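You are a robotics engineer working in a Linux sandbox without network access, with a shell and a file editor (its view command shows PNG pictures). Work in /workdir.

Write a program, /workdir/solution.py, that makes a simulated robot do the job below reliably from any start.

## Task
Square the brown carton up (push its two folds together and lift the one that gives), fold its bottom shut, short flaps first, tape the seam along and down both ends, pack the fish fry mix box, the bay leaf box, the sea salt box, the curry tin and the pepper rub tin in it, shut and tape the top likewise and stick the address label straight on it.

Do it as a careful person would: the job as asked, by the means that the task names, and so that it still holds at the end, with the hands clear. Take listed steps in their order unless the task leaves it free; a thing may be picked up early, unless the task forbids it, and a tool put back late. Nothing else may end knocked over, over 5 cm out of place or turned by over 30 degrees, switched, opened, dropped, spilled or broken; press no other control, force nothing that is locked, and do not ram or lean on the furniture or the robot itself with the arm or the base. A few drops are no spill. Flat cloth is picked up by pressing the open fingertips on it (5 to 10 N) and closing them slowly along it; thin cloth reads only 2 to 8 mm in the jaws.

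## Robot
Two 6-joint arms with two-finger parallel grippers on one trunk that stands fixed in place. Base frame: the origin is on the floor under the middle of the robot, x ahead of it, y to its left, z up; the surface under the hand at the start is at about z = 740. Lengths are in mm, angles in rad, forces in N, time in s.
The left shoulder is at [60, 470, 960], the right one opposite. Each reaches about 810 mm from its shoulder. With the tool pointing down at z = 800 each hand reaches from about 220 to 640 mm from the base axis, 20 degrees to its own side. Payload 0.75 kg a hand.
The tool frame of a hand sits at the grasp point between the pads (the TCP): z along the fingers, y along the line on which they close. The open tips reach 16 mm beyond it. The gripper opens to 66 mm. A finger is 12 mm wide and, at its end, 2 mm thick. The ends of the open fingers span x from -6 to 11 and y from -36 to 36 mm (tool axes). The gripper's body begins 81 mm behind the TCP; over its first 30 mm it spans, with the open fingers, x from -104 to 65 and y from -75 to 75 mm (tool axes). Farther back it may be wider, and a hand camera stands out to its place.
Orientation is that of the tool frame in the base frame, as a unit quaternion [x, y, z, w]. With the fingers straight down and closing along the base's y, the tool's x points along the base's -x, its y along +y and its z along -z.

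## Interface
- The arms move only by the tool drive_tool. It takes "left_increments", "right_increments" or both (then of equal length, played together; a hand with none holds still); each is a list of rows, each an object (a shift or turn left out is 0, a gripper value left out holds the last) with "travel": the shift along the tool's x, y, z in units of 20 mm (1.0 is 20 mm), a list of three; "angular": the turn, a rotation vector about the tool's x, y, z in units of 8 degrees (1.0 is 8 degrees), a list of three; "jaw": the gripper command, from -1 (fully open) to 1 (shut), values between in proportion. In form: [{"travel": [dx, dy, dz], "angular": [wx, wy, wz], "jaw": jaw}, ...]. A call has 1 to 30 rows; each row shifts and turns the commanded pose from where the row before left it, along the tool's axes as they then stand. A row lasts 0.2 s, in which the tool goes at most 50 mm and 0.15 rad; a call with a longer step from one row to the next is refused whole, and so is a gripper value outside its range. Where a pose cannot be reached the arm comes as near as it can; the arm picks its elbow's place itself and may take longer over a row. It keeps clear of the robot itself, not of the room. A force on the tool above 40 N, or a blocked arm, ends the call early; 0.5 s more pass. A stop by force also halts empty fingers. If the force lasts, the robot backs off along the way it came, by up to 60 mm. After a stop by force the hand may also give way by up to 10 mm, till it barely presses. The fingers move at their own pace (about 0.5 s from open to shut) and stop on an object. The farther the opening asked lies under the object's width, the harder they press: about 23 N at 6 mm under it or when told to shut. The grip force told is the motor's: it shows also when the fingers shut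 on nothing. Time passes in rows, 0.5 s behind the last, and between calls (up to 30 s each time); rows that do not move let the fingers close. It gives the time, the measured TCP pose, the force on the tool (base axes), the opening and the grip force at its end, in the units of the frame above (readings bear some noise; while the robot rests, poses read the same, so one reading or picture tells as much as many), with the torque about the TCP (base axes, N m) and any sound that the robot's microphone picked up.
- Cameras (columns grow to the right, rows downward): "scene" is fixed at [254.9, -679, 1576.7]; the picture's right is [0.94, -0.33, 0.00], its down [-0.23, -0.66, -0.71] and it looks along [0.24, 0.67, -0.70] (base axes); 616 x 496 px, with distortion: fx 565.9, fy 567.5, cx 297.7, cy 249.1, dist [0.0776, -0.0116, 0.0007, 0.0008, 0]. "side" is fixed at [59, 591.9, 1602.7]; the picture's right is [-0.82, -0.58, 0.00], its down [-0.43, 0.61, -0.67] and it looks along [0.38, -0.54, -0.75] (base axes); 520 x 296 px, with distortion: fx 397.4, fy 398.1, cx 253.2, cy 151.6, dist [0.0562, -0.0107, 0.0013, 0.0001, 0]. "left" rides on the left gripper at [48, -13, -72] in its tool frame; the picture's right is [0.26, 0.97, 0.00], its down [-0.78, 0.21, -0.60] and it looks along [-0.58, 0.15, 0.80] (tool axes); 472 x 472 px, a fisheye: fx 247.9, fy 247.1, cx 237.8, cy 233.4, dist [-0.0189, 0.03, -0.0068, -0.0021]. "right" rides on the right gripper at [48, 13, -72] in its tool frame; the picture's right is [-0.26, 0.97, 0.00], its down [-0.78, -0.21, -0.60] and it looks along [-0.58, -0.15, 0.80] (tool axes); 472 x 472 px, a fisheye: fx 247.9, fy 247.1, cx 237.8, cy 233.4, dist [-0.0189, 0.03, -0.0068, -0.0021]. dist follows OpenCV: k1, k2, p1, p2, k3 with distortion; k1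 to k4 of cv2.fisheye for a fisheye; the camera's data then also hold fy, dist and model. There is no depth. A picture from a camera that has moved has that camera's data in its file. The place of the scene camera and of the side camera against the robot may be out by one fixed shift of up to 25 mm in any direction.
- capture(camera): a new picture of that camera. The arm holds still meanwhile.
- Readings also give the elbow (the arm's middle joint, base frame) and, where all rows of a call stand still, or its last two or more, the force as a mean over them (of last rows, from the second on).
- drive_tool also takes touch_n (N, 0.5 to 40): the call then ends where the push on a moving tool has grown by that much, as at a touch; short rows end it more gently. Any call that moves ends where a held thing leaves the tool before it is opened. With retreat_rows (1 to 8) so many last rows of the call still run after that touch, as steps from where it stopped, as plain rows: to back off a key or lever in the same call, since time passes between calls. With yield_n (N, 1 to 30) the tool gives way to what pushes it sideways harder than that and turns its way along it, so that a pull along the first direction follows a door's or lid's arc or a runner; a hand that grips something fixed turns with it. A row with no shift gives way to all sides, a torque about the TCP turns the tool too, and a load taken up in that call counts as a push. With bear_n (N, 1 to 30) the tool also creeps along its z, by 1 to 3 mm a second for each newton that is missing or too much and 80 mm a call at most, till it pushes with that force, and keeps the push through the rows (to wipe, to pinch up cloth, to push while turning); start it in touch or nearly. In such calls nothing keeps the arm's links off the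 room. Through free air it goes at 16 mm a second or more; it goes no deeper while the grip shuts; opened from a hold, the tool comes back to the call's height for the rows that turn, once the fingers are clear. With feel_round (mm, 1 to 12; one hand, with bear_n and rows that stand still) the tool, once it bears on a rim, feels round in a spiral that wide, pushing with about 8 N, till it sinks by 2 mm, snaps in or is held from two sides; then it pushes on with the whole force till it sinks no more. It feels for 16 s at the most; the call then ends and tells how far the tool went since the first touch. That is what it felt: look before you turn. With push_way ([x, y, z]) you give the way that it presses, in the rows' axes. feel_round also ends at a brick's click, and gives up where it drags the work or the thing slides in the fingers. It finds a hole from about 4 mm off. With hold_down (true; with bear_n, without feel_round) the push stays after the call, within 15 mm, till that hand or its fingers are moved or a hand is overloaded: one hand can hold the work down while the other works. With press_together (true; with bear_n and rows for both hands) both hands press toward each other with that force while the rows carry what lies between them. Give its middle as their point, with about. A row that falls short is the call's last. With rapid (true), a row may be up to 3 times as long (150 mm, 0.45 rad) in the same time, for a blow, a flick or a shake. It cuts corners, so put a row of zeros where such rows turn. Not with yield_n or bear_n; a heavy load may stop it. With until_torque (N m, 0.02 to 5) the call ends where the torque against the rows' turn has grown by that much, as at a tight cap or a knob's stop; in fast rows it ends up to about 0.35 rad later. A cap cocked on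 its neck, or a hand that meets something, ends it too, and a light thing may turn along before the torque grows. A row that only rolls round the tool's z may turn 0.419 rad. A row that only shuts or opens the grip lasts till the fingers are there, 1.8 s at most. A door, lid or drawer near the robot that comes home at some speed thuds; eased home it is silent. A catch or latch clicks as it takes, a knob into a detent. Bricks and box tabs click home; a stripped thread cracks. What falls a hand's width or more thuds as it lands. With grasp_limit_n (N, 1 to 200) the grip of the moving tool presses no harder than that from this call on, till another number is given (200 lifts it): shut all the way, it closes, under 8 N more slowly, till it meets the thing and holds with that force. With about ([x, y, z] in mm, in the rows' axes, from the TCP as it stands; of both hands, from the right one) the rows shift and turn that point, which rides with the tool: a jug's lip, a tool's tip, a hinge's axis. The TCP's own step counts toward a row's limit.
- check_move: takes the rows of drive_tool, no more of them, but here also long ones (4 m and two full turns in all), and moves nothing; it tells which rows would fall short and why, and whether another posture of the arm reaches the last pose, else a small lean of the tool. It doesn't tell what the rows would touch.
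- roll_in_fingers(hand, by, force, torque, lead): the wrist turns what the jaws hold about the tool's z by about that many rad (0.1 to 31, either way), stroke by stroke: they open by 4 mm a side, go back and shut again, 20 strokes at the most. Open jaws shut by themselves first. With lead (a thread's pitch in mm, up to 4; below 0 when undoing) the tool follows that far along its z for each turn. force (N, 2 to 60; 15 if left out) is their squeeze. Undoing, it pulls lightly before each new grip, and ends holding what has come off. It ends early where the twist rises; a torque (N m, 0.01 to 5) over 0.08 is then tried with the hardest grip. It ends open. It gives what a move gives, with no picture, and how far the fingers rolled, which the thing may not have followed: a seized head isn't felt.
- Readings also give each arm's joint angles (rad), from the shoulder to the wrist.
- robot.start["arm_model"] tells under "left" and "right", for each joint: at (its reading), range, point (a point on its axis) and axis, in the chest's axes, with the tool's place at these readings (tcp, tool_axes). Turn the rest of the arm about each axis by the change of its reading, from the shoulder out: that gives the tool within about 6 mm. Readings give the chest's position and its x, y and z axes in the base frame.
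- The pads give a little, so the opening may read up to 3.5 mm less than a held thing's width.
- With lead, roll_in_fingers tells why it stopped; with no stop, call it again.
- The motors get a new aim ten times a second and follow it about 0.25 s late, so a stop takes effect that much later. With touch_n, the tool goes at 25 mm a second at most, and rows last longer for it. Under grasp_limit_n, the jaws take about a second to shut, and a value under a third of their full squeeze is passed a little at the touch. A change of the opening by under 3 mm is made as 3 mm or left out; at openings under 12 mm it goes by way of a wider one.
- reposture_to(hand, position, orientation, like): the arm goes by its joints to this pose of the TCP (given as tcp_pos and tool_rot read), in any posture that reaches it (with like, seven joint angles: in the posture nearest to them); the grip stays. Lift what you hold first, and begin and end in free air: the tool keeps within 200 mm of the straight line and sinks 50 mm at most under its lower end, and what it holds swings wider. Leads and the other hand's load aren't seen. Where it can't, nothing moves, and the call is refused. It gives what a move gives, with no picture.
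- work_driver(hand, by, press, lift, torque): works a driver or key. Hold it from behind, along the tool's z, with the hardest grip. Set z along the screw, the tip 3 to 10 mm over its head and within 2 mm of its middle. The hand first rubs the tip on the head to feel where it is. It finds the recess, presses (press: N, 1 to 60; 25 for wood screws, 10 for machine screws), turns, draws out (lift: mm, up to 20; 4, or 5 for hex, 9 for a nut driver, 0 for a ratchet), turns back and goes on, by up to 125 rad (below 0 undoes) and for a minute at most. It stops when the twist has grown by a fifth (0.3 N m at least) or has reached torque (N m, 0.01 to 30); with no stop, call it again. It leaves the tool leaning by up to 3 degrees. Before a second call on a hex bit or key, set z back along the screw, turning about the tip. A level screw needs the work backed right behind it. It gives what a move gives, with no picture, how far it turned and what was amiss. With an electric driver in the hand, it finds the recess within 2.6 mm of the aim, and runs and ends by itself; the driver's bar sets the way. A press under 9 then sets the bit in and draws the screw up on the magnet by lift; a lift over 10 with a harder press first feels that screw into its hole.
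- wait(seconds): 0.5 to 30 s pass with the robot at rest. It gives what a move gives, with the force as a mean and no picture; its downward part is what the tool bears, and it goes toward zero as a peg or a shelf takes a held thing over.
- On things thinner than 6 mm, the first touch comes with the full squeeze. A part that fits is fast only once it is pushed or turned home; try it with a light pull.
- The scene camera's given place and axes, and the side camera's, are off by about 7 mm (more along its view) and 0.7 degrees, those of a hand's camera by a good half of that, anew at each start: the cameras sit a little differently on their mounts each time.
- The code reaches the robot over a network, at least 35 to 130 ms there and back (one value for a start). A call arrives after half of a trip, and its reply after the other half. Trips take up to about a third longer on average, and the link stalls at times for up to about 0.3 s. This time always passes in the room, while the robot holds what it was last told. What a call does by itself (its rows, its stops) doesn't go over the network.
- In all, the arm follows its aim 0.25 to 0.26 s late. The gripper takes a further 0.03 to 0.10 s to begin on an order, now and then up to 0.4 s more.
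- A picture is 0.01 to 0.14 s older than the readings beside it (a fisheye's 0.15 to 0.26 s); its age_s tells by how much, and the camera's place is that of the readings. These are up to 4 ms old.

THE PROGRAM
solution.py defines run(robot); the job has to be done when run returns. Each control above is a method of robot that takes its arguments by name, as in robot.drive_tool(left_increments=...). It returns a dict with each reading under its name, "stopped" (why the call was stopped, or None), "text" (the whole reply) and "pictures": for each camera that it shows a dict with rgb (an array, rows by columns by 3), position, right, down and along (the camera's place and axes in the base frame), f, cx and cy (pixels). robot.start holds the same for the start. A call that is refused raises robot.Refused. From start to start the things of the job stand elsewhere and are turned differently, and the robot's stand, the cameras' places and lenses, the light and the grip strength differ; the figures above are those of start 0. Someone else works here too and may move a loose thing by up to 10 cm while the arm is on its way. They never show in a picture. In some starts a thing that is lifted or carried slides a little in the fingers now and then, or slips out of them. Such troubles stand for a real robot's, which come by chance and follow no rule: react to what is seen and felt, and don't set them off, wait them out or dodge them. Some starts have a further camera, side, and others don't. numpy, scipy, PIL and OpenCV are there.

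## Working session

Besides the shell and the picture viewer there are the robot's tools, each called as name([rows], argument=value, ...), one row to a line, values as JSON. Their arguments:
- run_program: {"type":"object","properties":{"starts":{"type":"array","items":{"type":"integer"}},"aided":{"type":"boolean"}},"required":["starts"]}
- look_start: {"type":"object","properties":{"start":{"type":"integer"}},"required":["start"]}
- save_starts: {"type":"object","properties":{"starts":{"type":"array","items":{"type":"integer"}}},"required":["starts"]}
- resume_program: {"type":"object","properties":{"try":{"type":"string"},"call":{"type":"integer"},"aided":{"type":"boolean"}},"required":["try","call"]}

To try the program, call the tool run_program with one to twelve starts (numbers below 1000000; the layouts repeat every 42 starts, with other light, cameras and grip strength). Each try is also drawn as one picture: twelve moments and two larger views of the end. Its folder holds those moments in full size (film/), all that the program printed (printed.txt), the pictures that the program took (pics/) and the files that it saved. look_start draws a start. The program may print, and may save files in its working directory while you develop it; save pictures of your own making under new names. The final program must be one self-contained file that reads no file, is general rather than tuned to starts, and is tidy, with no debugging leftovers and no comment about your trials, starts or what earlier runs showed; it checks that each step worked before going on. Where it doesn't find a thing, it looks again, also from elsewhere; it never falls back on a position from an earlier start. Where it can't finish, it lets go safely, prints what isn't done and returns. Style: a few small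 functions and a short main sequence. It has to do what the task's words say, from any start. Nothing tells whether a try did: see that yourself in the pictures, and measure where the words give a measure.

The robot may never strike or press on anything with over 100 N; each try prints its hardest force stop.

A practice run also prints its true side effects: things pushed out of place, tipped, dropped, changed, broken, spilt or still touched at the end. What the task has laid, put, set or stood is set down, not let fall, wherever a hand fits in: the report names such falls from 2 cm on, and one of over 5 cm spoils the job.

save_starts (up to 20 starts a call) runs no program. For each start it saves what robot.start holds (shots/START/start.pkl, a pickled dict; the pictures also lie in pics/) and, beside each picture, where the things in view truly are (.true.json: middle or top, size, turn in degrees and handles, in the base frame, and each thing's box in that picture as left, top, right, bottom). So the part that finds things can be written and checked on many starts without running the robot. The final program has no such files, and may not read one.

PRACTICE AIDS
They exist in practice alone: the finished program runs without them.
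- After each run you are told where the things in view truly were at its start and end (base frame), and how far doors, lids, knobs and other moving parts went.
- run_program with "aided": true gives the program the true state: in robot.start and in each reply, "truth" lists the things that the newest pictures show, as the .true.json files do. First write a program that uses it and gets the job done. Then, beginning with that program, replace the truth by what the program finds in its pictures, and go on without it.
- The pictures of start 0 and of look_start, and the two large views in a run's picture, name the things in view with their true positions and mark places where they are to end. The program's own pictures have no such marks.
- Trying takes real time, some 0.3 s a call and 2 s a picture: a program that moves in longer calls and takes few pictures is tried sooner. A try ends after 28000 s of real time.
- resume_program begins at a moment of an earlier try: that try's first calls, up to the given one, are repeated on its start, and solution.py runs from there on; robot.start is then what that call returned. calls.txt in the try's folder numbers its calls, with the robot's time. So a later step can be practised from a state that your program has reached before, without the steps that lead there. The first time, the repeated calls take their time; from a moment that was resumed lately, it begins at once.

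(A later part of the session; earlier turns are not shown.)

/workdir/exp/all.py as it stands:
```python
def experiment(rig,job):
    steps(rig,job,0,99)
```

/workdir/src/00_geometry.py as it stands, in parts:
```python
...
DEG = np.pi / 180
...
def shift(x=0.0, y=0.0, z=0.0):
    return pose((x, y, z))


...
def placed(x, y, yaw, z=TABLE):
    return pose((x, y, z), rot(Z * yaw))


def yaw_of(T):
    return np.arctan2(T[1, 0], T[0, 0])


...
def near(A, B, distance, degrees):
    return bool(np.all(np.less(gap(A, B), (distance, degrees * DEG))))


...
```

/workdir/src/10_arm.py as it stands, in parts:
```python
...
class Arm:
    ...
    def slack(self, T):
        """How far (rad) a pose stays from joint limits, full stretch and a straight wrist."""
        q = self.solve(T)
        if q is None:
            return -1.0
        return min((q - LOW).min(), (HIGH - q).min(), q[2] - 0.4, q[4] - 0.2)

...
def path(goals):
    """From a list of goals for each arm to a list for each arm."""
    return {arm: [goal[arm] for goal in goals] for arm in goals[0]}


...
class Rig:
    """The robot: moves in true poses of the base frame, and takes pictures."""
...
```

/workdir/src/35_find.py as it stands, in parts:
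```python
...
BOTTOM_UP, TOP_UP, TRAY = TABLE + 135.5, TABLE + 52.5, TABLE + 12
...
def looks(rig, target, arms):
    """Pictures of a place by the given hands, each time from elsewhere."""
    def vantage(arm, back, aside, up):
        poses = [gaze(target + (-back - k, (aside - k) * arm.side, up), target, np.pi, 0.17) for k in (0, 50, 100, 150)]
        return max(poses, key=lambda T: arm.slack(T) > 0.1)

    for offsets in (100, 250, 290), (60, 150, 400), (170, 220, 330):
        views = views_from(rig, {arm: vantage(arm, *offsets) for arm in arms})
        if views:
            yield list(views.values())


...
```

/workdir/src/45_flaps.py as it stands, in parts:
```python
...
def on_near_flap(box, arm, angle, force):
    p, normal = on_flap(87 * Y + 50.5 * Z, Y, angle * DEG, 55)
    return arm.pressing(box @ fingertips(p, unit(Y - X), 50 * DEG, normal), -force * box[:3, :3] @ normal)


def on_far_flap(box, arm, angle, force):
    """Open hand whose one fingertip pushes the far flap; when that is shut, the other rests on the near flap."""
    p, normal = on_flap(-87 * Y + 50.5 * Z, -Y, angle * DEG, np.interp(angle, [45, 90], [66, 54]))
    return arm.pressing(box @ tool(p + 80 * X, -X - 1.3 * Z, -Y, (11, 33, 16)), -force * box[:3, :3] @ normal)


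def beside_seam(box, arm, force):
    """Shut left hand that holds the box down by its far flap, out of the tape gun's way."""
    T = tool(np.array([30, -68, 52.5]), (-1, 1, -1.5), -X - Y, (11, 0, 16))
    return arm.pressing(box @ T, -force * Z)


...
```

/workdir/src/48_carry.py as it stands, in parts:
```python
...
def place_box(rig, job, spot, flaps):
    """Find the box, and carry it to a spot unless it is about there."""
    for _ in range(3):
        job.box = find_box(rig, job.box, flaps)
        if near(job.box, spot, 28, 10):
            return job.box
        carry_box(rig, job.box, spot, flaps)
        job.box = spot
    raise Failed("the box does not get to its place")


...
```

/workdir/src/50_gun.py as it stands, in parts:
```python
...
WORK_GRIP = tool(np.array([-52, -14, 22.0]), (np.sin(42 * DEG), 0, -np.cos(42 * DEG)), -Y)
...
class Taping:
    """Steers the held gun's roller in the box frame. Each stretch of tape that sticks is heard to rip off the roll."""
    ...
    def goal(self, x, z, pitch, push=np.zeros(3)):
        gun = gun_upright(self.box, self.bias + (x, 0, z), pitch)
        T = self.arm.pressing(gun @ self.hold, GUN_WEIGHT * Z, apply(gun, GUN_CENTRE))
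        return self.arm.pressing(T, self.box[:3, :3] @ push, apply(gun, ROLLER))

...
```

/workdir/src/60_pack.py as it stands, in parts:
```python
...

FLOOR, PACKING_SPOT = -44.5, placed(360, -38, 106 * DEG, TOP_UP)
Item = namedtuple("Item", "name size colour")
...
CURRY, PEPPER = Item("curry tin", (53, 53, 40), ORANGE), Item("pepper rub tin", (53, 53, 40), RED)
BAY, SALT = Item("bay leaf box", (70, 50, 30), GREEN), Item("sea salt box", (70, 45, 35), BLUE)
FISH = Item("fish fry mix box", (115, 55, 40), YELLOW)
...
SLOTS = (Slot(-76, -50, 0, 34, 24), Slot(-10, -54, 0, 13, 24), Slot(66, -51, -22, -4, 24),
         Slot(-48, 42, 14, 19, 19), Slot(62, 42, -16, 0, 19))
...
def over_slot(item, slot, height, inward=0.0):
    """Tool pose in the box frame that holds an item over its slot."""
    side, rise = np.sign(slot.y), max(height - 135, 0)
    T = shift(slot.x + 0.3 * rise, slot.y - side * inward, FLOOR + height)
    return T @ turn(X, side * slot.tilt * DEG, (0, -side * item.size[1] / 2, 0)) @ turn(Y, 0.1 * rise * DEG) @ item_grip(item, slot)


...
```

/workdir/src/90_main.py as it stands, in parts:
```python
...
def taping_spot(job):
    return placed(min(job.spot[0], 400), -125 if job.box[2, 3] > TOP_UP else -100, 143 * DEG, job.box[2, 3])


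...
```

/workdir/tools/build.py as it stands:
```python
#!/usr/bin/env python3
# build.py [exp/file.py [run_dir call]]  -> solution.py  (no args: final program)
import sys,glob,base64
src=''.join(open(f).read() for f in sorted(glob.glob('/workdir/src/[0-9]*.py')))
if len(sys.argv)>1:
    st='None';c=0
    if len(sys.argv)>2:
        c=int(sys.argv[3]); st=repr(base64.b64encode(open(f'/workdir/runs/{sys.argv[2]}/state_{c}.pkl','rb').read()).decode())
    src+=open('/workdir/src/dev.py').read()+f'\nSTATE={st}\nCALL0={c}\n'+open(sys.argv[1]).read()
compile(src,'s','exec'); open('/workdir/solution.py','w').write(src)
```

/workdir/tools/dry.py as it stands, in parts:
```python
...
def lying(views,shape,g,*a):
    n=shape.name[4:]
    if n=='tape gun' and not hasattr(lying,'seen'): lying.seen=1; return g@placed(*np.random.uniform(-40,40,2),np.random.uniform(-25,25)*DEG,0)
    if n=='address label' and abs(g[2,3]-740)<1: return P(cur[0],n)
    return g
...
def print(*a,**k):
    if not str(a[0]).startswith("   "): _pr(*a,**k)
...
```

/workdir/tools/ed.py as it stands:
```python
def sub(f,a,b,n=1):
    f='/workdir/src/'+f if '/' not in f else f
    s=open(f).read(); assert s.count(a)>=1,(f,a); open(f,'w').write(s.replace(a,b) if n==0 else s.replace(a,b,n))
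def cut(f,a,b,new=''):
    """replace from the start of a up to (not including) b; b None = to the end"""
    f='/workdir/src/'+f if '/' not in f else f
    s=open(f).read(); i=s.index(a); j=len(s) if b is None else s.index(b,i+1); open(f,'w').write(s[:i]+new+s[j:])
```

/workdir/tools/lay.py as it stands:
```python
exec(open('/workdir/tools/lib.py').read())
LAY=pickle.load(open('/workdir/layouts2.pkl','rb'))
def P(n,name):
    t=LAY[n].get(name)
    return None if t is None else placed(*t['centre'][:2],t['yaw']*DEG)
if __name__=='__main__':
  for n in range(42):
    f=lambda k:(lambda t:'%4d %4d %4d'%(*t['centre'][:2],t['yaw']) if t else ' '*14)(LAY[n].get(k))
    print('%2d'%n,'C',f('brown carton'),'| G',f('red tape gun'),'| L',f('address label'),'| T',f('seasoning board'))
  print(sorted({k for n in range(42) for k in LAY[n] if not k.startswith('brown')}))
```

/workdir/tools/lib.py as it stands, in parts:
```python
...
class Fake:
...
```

```bash
cd /workdir && python3 - <<'E'
import sys; sys.path.insert(0,'tools')
from ed import sub,cut
sub('35_find.py',"(60, 150, 400), (170, 220, 330):","(170, 220, 330), (60, 150, 400):")
sub('/workdir/tools/dry.py',"    return g\n_find_box","    return g@shift(6.5*np.random.choice([-1,1])) if os.environ.get('SECOND') else g\n_find_box")
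E
cat tools/dry_more.py | head -20; tail -22 tools/dry.py; (time SECOND=1 python3 tools/dry.py) 2>&1 | cut -c1-250
```

```text
def sight_item(views,i,near): t=LAY[cur[0]][i.name]; return placed(*t['centre'][:2],t['yaw']*DEG,TRAY)
_grip=Rig.grip
def _g(s,o,**k):
    r=_grip(s,o,**k); f=sys._getframe(1)
    if f.f_code.co_name=='pick': s.left.opening=f.f_locals['item'].size[1]-2; LAY[cur[0]].pop(f.f_locals['item'].name)
    return r
Rig.grip=_g
for _f in glob.glob('/workdir/tools/dry_more.py'): exec(open(_f).read())
N=[int(a) for a in sys.argv[1:]] or [n for n in range(42) if n!=18]
ERR={}
def one(n):
    cur[0]=n; np.random.seed(n); rig=Rig(Dry(n)); job=Bag()
    try:
        for name,step in STEPS: step(rig,job)
    except Failed as e: ERR.setdefault(name,[]).append((n,str(e)[4:]))
    return SL,KO,HIT,WHY,ERR,rig.robot.t
import multiprocessing as mp
with mp.get_context('fork').Pool(maxtasksperchild=1) as pool: R=pool.map(one,N,1)
for r in R:
    for D,d in zip((SL,KO,HIT),r):
        for k,v in d.items(): D.setdefault(k,{}).update(v)
    WHY.update(r[3])
    for k,v in r[4].items(): ERR.setdefault(k,[]).extend(v)
for k,v in ERR.items(): print(k,len(v),v[:3])
print('time',round(R[-1][-1]))
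for k,v in SL.items():
    bad={n:'%.2f %s'%(x,WHY[k,n]) for n,x in sorted(v.items(),key=lambda t:t[1]) if x<0.15}; ko={n:round(float(x)) for n,x in sorted(KO[k].items(),key=lambda t:t[1]) if x<12}
    if bad or ko: print(k,len(bad),dict(list(bad.items())[:4]),'keep-out',len(ko),dict(list(ko.items())[:3]))
for k,v in HIT.items(): print('near',k,dict(sorted(v.items(),key=lambda t:t[1])[:3]))
packing item 4 3 [(13, 'left arm cannot reach [356. -96. 943.]'), (23, 'left arm cannot reach [356. -96. 943.]'), (34, 'left arm cannot reach [356. -96. 943.]')]
taping the bottom 3 [(32, 'right arm cannot reach [ 655. -308. 1259.]'), (33, 'right arm cannot reach [ 629. -289. 1259.]'), (40, 'right arm cannot reach [ 665. -316. 1259.]')]
time 751
find_flat:52R 1 {4: '0.12 elb'} keep-out 0 {}
grasp_gun:39R 0 {} keep-out 1 {12: 5}
_g:4R 0 {} keep-out 1 {12: -5}
place_gun:56R 0 {} keep-out 1 {12: -2}
feel_table:49L 1 {35: '0.15 +2'} keep-out 0 {}
stand_up:92L 41 {12: '-0.00 wr', 3: '0.01 wr', 15: '0.12 wr', 19: '0.13 wr'} keep-out 0 {}
square_up:26L 2 {12: '0.04 wr', 3: '0.05 wr'} keep-out 0 {}
prefold:49L 12 {25: '0.14 wr', 26: '0.14 wr', 39: '0.14 wr', 1: '0.15 wr'} keep-out 0 {}
prefold:51L 23 {25: '0.13 wr', 26: '0.13 wr', 39: '0.13 wr', 1: '0.14 wr'} keep-out 0 {}
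fold_flaps:66R 6 {2: '0.13 +6', 24: '0.13 +6', 26: '0.13 +6', 33: '0.13 +6'} keep-out 0 {}
fold_flaps:68R 27 {15: '0.08 +6', 2: '0.08 +6', 24: '0.08 +6', 26: '0.08 +6'} keep-out 0 {}
fold_flaps:68L 35 {6: '0.14 wr', 19: '0.14 wr', 38: '0.14 wr', 0: '0.14 wr'} keep-out 0 {}
fold_flaps:69L 7 {0: '0.15 wr', 4: '0.15 wr', 10: '0.15 wr', 17: '0.15 wr'} keep-out 0 {}
carry_box:23L 0 {} keep-out 2 {3: 4, 12: 8}
carry_box:24L 0 {} keep-out 2 {3: 4, 12: 10}
carry_box:26R 1 {19: '0.14 +2'} keep-out 0 {}
carry_box:27L 0 {} keep-out 1 {12: 8}
tape_seam:160R 12 {9: '0.06 elb', 14: '0.06 elb', 28: '0.06 elb', 31: '0.06 elb'} keep-out 0 {}
pick:91L 1 {28: '0.07 +2'} keep-out 0 {}
_g:4L 12 {28: '0.07 +2', 25: '0.13 +2', 39: '0.13 +2', 21: '0.13 +2'} keep-out 0 {}
pick:96L 1 {28: '0.09 +2'} keep-out 0 {}
lower_in:116L 8 {25: '0.07 elb', 39: '0.07 elb', 1: '0.14 elb', 3: '0.14 elb'} keep-out 0 {}
lower_in:120L 9 {25: '0.08 +2', 39: '0.08 +2', 1: '0.11 elb', 3: '0.11 elb'} keep-out 0 {}
lower_in:125L 11 {25: '0.10 +2', 39: '0.10 +2', 21: '0.10 +2', 34: '0.10 +2'} keep-out 0 {}
set_in:144L 2 {25: '0.12 elb', 39: '0.12 elb'} keep-out 0 {}
peel_label:30R 1 {21: '0.14 elb'} keep-out 0 {}
near _g:4R {(1, 'addres'): 1, (2, 'addres'): 1, (3, 'addres'): 1}
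near feel_table:49L {(29, 'season'): -6, (32, 'season'): -1, (40, 'season'): -1}
near crack_open:61L {(29, 'season'): -4, (40, 'season'): 3, (29, 'fish f'): 6}
near carry_box:27R {(38, 'addres'): 8}

real	3m40.758s
user	7m2.795s
sys	0m1.225s
```

```bash
cd /workdir && cat > /tmp/c.py <<'E'
exec(open('/workdir/tools/lay.py').read().split("if __name__")[0])
rig=Rig(Fake(0)); L,R=rig.arms
def pack(box):
    return min(L.slack(box@over_slot(i,s,h,0)) for i,s in zip((CURRY,PEPPER,BAY,FISH,SALT),SLOTS) for h in (-22,0,60,100,150,230))
def tape(box):
    t=Taping(rig,box,WORK_GRIP)
    P=[(-175,90,110),(-148,68,110),(-136,16,110),(-146,78,100),(-110,100,90),(110,64,90),(135,82,60),(150,65,35),(136,16,35),(175,15,45),(190,45,70),(195,85,80),(195,165,80),(150,190,85),(-100,190,90)]
    s=[R.slack(t.goal(*p)) for p in P]+[L.slack(beside_seam(box,L,9)),L.slack(on_far_flap(box,L,90,10)),L.slack(shift(z=75)@on_far_flap(box,L,0,0)),R.slack(shift(z=75)@on_near_flap(box,R,15,0)),R.slack(on_near_flap(box,R,90,10))]
    return min(s),int(np.argmin(s))
for yaw in 98,106,114:
    print('pack yaw',yaw,' x=320..400')
    for y in (-10,-25,-38,-52,-66): print('  ',y,[round(float(pack(placed(x,y,yaw*DEG,TOP_UP))),2) for x in (320,340,360,380,400)])
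for z,y0 in (BOTTOM_UP,-125),(TOP_UP,-100):
  for yaw in 133,143,150:
    print('tape',z,yaw,' x=340..430')
    for y in (y0+28,y0,y0-28): print('  ',y,['%.2f/%d'%tape(placed(x,y,yaw*DEG,z)) for x in (340,365,385,400,415,430)])
E
python3 /tmp/c.py; grep -h " box (" runs/101*/out.txt | grep -v "fish\|leaf\|salt" | grep " 143)->\| 106)->" | cut -c1-60
```

```text
pack yaw 98  x=320..400
   -10 [0.04, 0.05, 0.06, 0.09, 0.12]
   -25 [0.08, 0.09, 0.11, 0.14, 0.02]
   -38 [0.12, 0.13, 0.14, 0.07, -1.0]
   -52 [0.16, 0.14, 0.07, -1.0, -1.0]
   -66 [0.13, 0.06, -1.0, -1.0, -1.0]
pack yaw 106  x=320..400
   -10 [0.13, 0.13, 0.14, 0.15, 0.16]
   -25 [0.17, 0.17, 0.18, 0.17, 0.1]
   -38 [0.2, 0.21, 0.17, 0.11, -0.13]
   -52 [0.22, 0.17, 0.11, -0.08, -1.0]
   -66 [0.16, 0.1, -0.09, -1.0, -1.0]
pack yaw 114  x=320..400
   -10 [0.23, 0.23, 0.23, 0.24, 0.19]
   -25 [0.27, 0.27, 0.24, 0.19, 0.13]
   -38 [0.27, 0.24, 0.2, 0.14, 0.07]
   -52 [0.22, 0.18, 0.14, 0.08, -1.0]
   -66 [0.16, 0.12, 0.07, -1.0, -1.0]
tape 875.5 133  x=340..430
   -97 ['-1.00/7', '-0.03/7', '0.04/7', '-0.01/12', '-0.11/12', '-1.00/12']
   -125 ['0.37/7', '0.39/12', '0.37/12', '0.34/12', '0.31/12', '0.28/12']
   -153 ['0.53/15', '0.46/15', '0.40/15', '0.35/15', '0.29/15', '0.19/15']
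tape 875.5 143  x=340..430
   -97 ['0.40/15', '0.45/15', '0.36/0', '0.18/0', '-1.00/0', '-1.00/0']
   -125 ['0.42/15', '0.47/15', '0.39/0', '0.22/0', '-0.08/0', '-1.00/0']
   -153 ['0.45/15', '0.50/15', '0.40/0', '0.24/0', '-0.03/0', '-1.00/0']
tape 875.5 150  x=340..430
   -97 ['0.29/15', '0.11/0', '-1.00/0', '-1.00/0', '-1.00/0', '-1.00/0']
   -125 ['0.32/15', '0.18/0', '-1.00/0', '-1.00/0', '-1.00/0', '-1.00/0']
   -153 ['0.35/15', '0.22/0', '-1.00/0', '-1.00/0', '-1.00/0', '-1.00/0']
tape 792.5 133  x=340..430
   -72 ['-1.00/7', '-1.00/7', '-0.07/7', '-0.03/7', '-0.00/7', '0.01/7']
   -100 ['0.25/16', '0.24/16', '0.24/16', '0.24/16', '0.25/16', '0.25/16']
   -128 ['0.31/16', '0.30/16', '0.30/16', '0.31/16', '0.31/15', '0.26/15']
tape 792.5 143  x=340..430
   -72 ['0.24/15', '0.29/15', '0.30/5', '0.30/5', '0.30/5', '0.28/0']
   -100 ['0.24/15', '0.28/5', '0.27/5', '0.27/5', '0.28/5', '0.28/5']
   -128 ['0.25/15', '0.26/5', '0.25/5', '0.25/5', '0.26/5', '0.26/5']
tape 792.5 150  x=340..430
   -72 ['0.11/15', '0.16/15', '0.20/15', '0.12/0', '-1.00/0', '-1.00/0']
   -100 ['0.12/15', '0.16/15', '0.21/15', '0.21/0', '-1.00/0', '-1.00/0']
   -128 ['0.14/15', '0.19/15', '0.23/15', '0.26/15', '-0.01/0', '-1.00/0']
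189 box (400 -125 143)->(407 -122 136) q[0.71, 0.69, 0.68] e
228 box (400 -125 143)->(396 -128 140) q[0.65, 0.68, 0.63] e
297 box (400 -125 143)->(394 -130 140) q[0.65, 0.67, 0.69] e
148 box (400 -125 143)->(406 -118 138) q[0.69, 0.68, 0.67] e
254 box (360 -38 106)->(369 -27 102) q[0.6, 0.6, 0.58] err [
461 box (400 -100 143)->(407 -93 139) q[0.71, 0.72, 0.74] er
167 box (400 -125 143)->(404 -113 137) q[0.63, 0.64, 0.59] e
270 box (400 -125 143)->(396 -121 141) q[0.73, 0.7, 0.7] err
293 box (360 -38 106)->(369 -27 103) q[0.52, 0.53, 0.55] err
498 box (400 -100 143)->(404 -92 139) q[0.65, 0.65, 0.63] er
147 box (400 -125 143)->(408 -124 140) q[0.63, 0.61, 0.62] e
259 box (360 -38 106)->(372 -37 104) q[0.52, 0.53, 0.55] err
459 box (400 -100 143)->(408 -96 140) q[0.64, 0.64, 0.63] er
203 box (369 -125 143)->(374 -119 138) q[0.68, 0.68, 0.7] er
322 box (360 -38 106)->(369 -43 104) q[0.55, 0.54, 0.55] err
513 box (369 -100 143)->(378 -92 139) q[0.66, 0.65, 0.66] er
144 box (365 -125 143)->(376 -123 138) q[0.72, 0.71, 0.71] e
236 box (365 -125 143)->(364 -131 143) q[0.82, 0.79, 0.82] e
259 box (360 -38 106)->(373 -42 103) q[0.61, 0.56, 0.57] err
458 box (365 -100 143)->(376 -92 138) q[0.77, 0.75, 0.77] er
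```

```bash
cd /workdir && python3 - <<'E'
s=open('/tmp/c.py').read().split("for yaw in 98")[0]+'''
for z,ys in (BOTTOM_UP,(-95,-110,-125,-140,-155)),(TOP_UP,(-75,-90,-105,-120,-135)):
  for x in (375,400,415):
    print('tape',z,'x',x,' yaw=130..148')
    for y in ys: print('  ',y,['%.2f/%d'%tape(placed(x,y,yaw*DEG,z)) for yaw in (130,133,136,139,142,145,148)])
'''
open('/tmp/c2.py','w').write(s)
E
python3 /tmp/c2.py; grep -h -B1 "flaps (90" runs/101*/out.txt | grep " box (" | cut -c1-48 | awk '{print $3,$4,$5,$6,$7}' | tr '\n' ';'
```

```text
tape 875.5 x 375  yaw=130..148
   -95 ['-1.00/7', '-0.06/7', '0.23/12', '0.36/12', '0.44/14', '0.34/0', '0.13/0']
   -110 ['-1.00/7', '0.25/12', '0.37/12', '0.47/12', '0.49/14', '0.36/0', '0.16/0']
   -125 ['0.20/7', '0.38/12', '0.48/12', '0.55/5', '0.51/15', '0.38/0', '0.19/0']
   -140 ['0.39/7', '0.48/15', '0.51/15', '0.54/5', '0.52/15', '0.39/0', '0.21/0']
   -155 ['0.39/15', '0.43/15', '0.46/15', '0.50/15', '0.49/17', '0.40/0', '0.23/0']
tape 875.5 x 400  yaw=130..148
   -95 ['-1.00/7', '-0.06/12', '0.18/12', '0.33/12', '0.25/0', '-0.07/0', '-1.00/0']
   -110 ['-1.00/7', '0.20/12', '0.34/12', '0.40/14', '0.28/0', '-0.00/0', '-1.00/0']
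   -125 ['0.21/12', '0.34/12', '0.45/12', '0.44/14', '0.29/0', '0.04/0', '-1.00/0']
   -140 ['0.35/12', '0.40/15', '0.44/15', '0.46/0', '0.30/0', '0.06/0', '-1.00/0']
   -155 ['0.29/15', '0.34/15', '0.39/15', '0.41/17', '0.31/0', '0.08/0', '-1.00/0']
tape 875.5 x 415  yaw=130..148
   -95 ['-1.00/7', '-1.00/12', '0.14/12', '0.23/14', '0.00/0', '-1.00/0', '-1.00/0']
   -110 ['-1.00/12', '0.16/12', '0.31/12', '0.29/14', '0.04/0', '-1.00/0', '-1.00/0']
   -125 ['0.17/12', '0.31/12', '0.41/14', '0.31/0', '0.07/0', '-1.00/0', '-1.00/0']
   -140 ['0.29/15', '0.35/15', '0.39/15', '0.32/0', '0.09/0', '-1.00/0', '-1.00/0']
   -155 ['0.19/15', '0.28/15', '0.33/15', '0.32/0', '0.10/0', '-1.00/0', '-1.00/0']
tape 792.5 x 375  yaw=130..148
   -75 ['-1.00/7', '0.01/7', '0.23/16', '0.27/16', '0.31/5', '0.27/15', '0.21/15']
   -90 ['-0.15/7', '0.22/16', '0.26/16', '0.30/16', '0.29/5', '0.27/5', '0.22/15']
   -105 ['0.21/16', '0.25/16', '0.29/16', '0.30/5', '0.28/5', '0.26/5', '0.22/15']
   -120 ['0.25/16', '0.28/16', '0.31/5', '0.29/5', '0.26/5', '0.25/5', '0.23/15']
   -135 ['0.28/16', '0.32/16', '0.30/5', '0.27/5', '0.25/5', '0.24/5', '0.24/5']
tape 792.5 x 400  yaw=130..148
   -75 ['-1.00/7', '0.06/7', '0.22/16', '0.26/16', '0.30/5', '0.29/5', '0.26/15']
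   -90 ['-0.06/7', '0.22/16', '0.25/16', '0.29/16', '0.29/5', '0.27/5', '0.27/15']
   -105 ['0.22/16', '0.25/16', '0.29/16', '0.29/5', '0.27/5', '0.26/5', '0.26/5']
   -120 ['0.26/16', '0.29/16', '0.30/5', '0.28/5', '0.26/5', '0.25/5', '0.26/5']
   -135 ['0.29/15', '0.31/5', '0.28/5', '0.26/5', '0.25/5', '0.25/5', '0.26/5']
tape 792.5 x 415  yaw=130..148
   -75 ['-1.00/7', '0.08/7', '0.22/16', '0.26/16', '0.30/16', '0.29/5', '0.06/0']
   -90 ['-0.04/7', '0.22/16', '0.26/16', '0.29/16', '0.29/5', '0.28/5', '0.12/0']
   -105 ['0.23/16', '0.26/16', '0.29/16', '0.29/5', '0.27/5', '0.27/5', '0.16/0']
   -120 ['0.27/16', '0.29/16', '0.29/5', '0.27/5', '0.26/5', '0.26/5', '0.19/0']
   -135 ['0.24/15', '0.28/15', '0.28/5', '0.26/5', '0.25/5', '0.26/5', '0.21/0']
(407 -122 136)->(410 -115 137);(396 -128 140)->(399 -122 141);(387 -100 139)->(391 -92 139);(394 -130 140)->(398 -123 141);(390 -101 140)->(394 -92 140);(406 -118 138)->(408 -113 138);(408 -113 138)->(405 -102 138);(407 -93 139)->(405 -92 139);(405 -92 139)->(404 -88 139);(404 -113 137)->(410 -105 137);(410 -105 137)->(407 -94 137);(404 -92 139)->(404 -90 139);(404 -90 139)->(400 -84 139);(408 -124 140)->(406 -114 138);(406 -114 138)->(408 -104 140);(408 -96 140)->(403 -90 140);(403 -90 140)->(404 -82 139);(374 -119 138)->(380 -107 137);(380 -107 137)->(380 -100 137);(378 -92 139)->(378 -85 138);(378 -85 138)->(378 -83 139);(376 -123 138)->(377 -113 136);(377 -113 136)->(379 -101 137);(376 -92 138)->(375 -89 136);(375 -89 136)->(375 -85 136);
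```

```bash
cd /workdir && python3 - <<'E'
import sys; sys.path.insert(0,'tools')
from ed import sub,cut
sub('90_main.py',"placed(min(job.spot[0], 400), -125 if job.box[2, 3] > TOP_UP else -100, 143 * DEG, job.box[2, 3])","placed(min(job.spot[0], 392), -138 if job.box[2, 3] > TOP_UP else -115, 143 * DEG, job.box[2, 3])")
sub('60_pack.py',"placed(360, -38, 106 * DEG, TOP_UP)","placed(356, -37, 109 * DEG, TOP_UP)")
sub('48_carry.py',"near(job.box, spot, 28, 10)","near(job.box, spot, 24, 9)")
s=open('/workdir/tools/dry.py').read()
s=s.replace("    return g@shift(6.5*np.random.choice([-1,1])) if os.environ.get('SECOND') else g\n","""    if n=='box' and CARRIED: CARRIED.pop(); return placed(g[0,3]+8,g[1,3]+6,yaw_of(g)-4.5*DEG,g[2,3])
    return g
CARRIED=[]; _carry=carry_box
def carry_box(*a): _carry(*a); CARRIED.append(1)
""")
open('/workdir/tools/dry.py','w').write(s)
E
(time python3 tools/dry.py) 2>&1 | cut -c1-250
```

```text
time 719
find_flat:55R 1 {4: '0.12 elb'} keep-out 0 {}
grasp_gun:39R 0 {} keep-out 1 {12: -4}
_g:4R 0 {} keep-out 1 {12: -4}
place_gun:56R 0 {} keep-out 1 {12: -2}
feel_table:49L 1 {35: '0.15 +2'} keep-out 0 {}
stand_up:92L 41 {12: '-0.00 wr', 3: '0.01 wr', 15: '0.12 wr', 19: '0.13 wr'} keep-out 0 {}
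square_up:26L 2 {12: '0.04 wr', 3: '0.05 wr'} keep-out 0 {}
fold_flaps:68R 41 {12: '0.13 +6', 3: '0.13 +6', 15: '0.14 +6', 19: '0.14 +6'} keep-out 0 {}
pick:91L 1 {28: '0.06 +2'} keep-out 0 {}
_g:4L 1 {28: '0.06 +2'} keep-out 0 {}
pick:96L 1 {28: '0.09 +2'} keep-out 0 {}
peel_label:30R 1 {21: '0.14 elb'} keep-out 0 {}
near _g:4R {(1, 'addres'): 1, (2, 'addres'): 1, (3, 'addres'): 1}
near feel_table:49L {(29, 'season'): -6, (32, 'season'): -1, (40, 'season'): -1}
near crack_open:61L {(29, 'season'): -4, (40, 'season'): 3, (29, 'fish f'): 6}
near carry_box:27R {(38, 'addres'): 3}

real	3m31.264s
user	6m38.077s
sys	0m1.215s
```

```bash
cd /workdir && python3 tools/build.py exp/all.py
```

```text
(no output)
```

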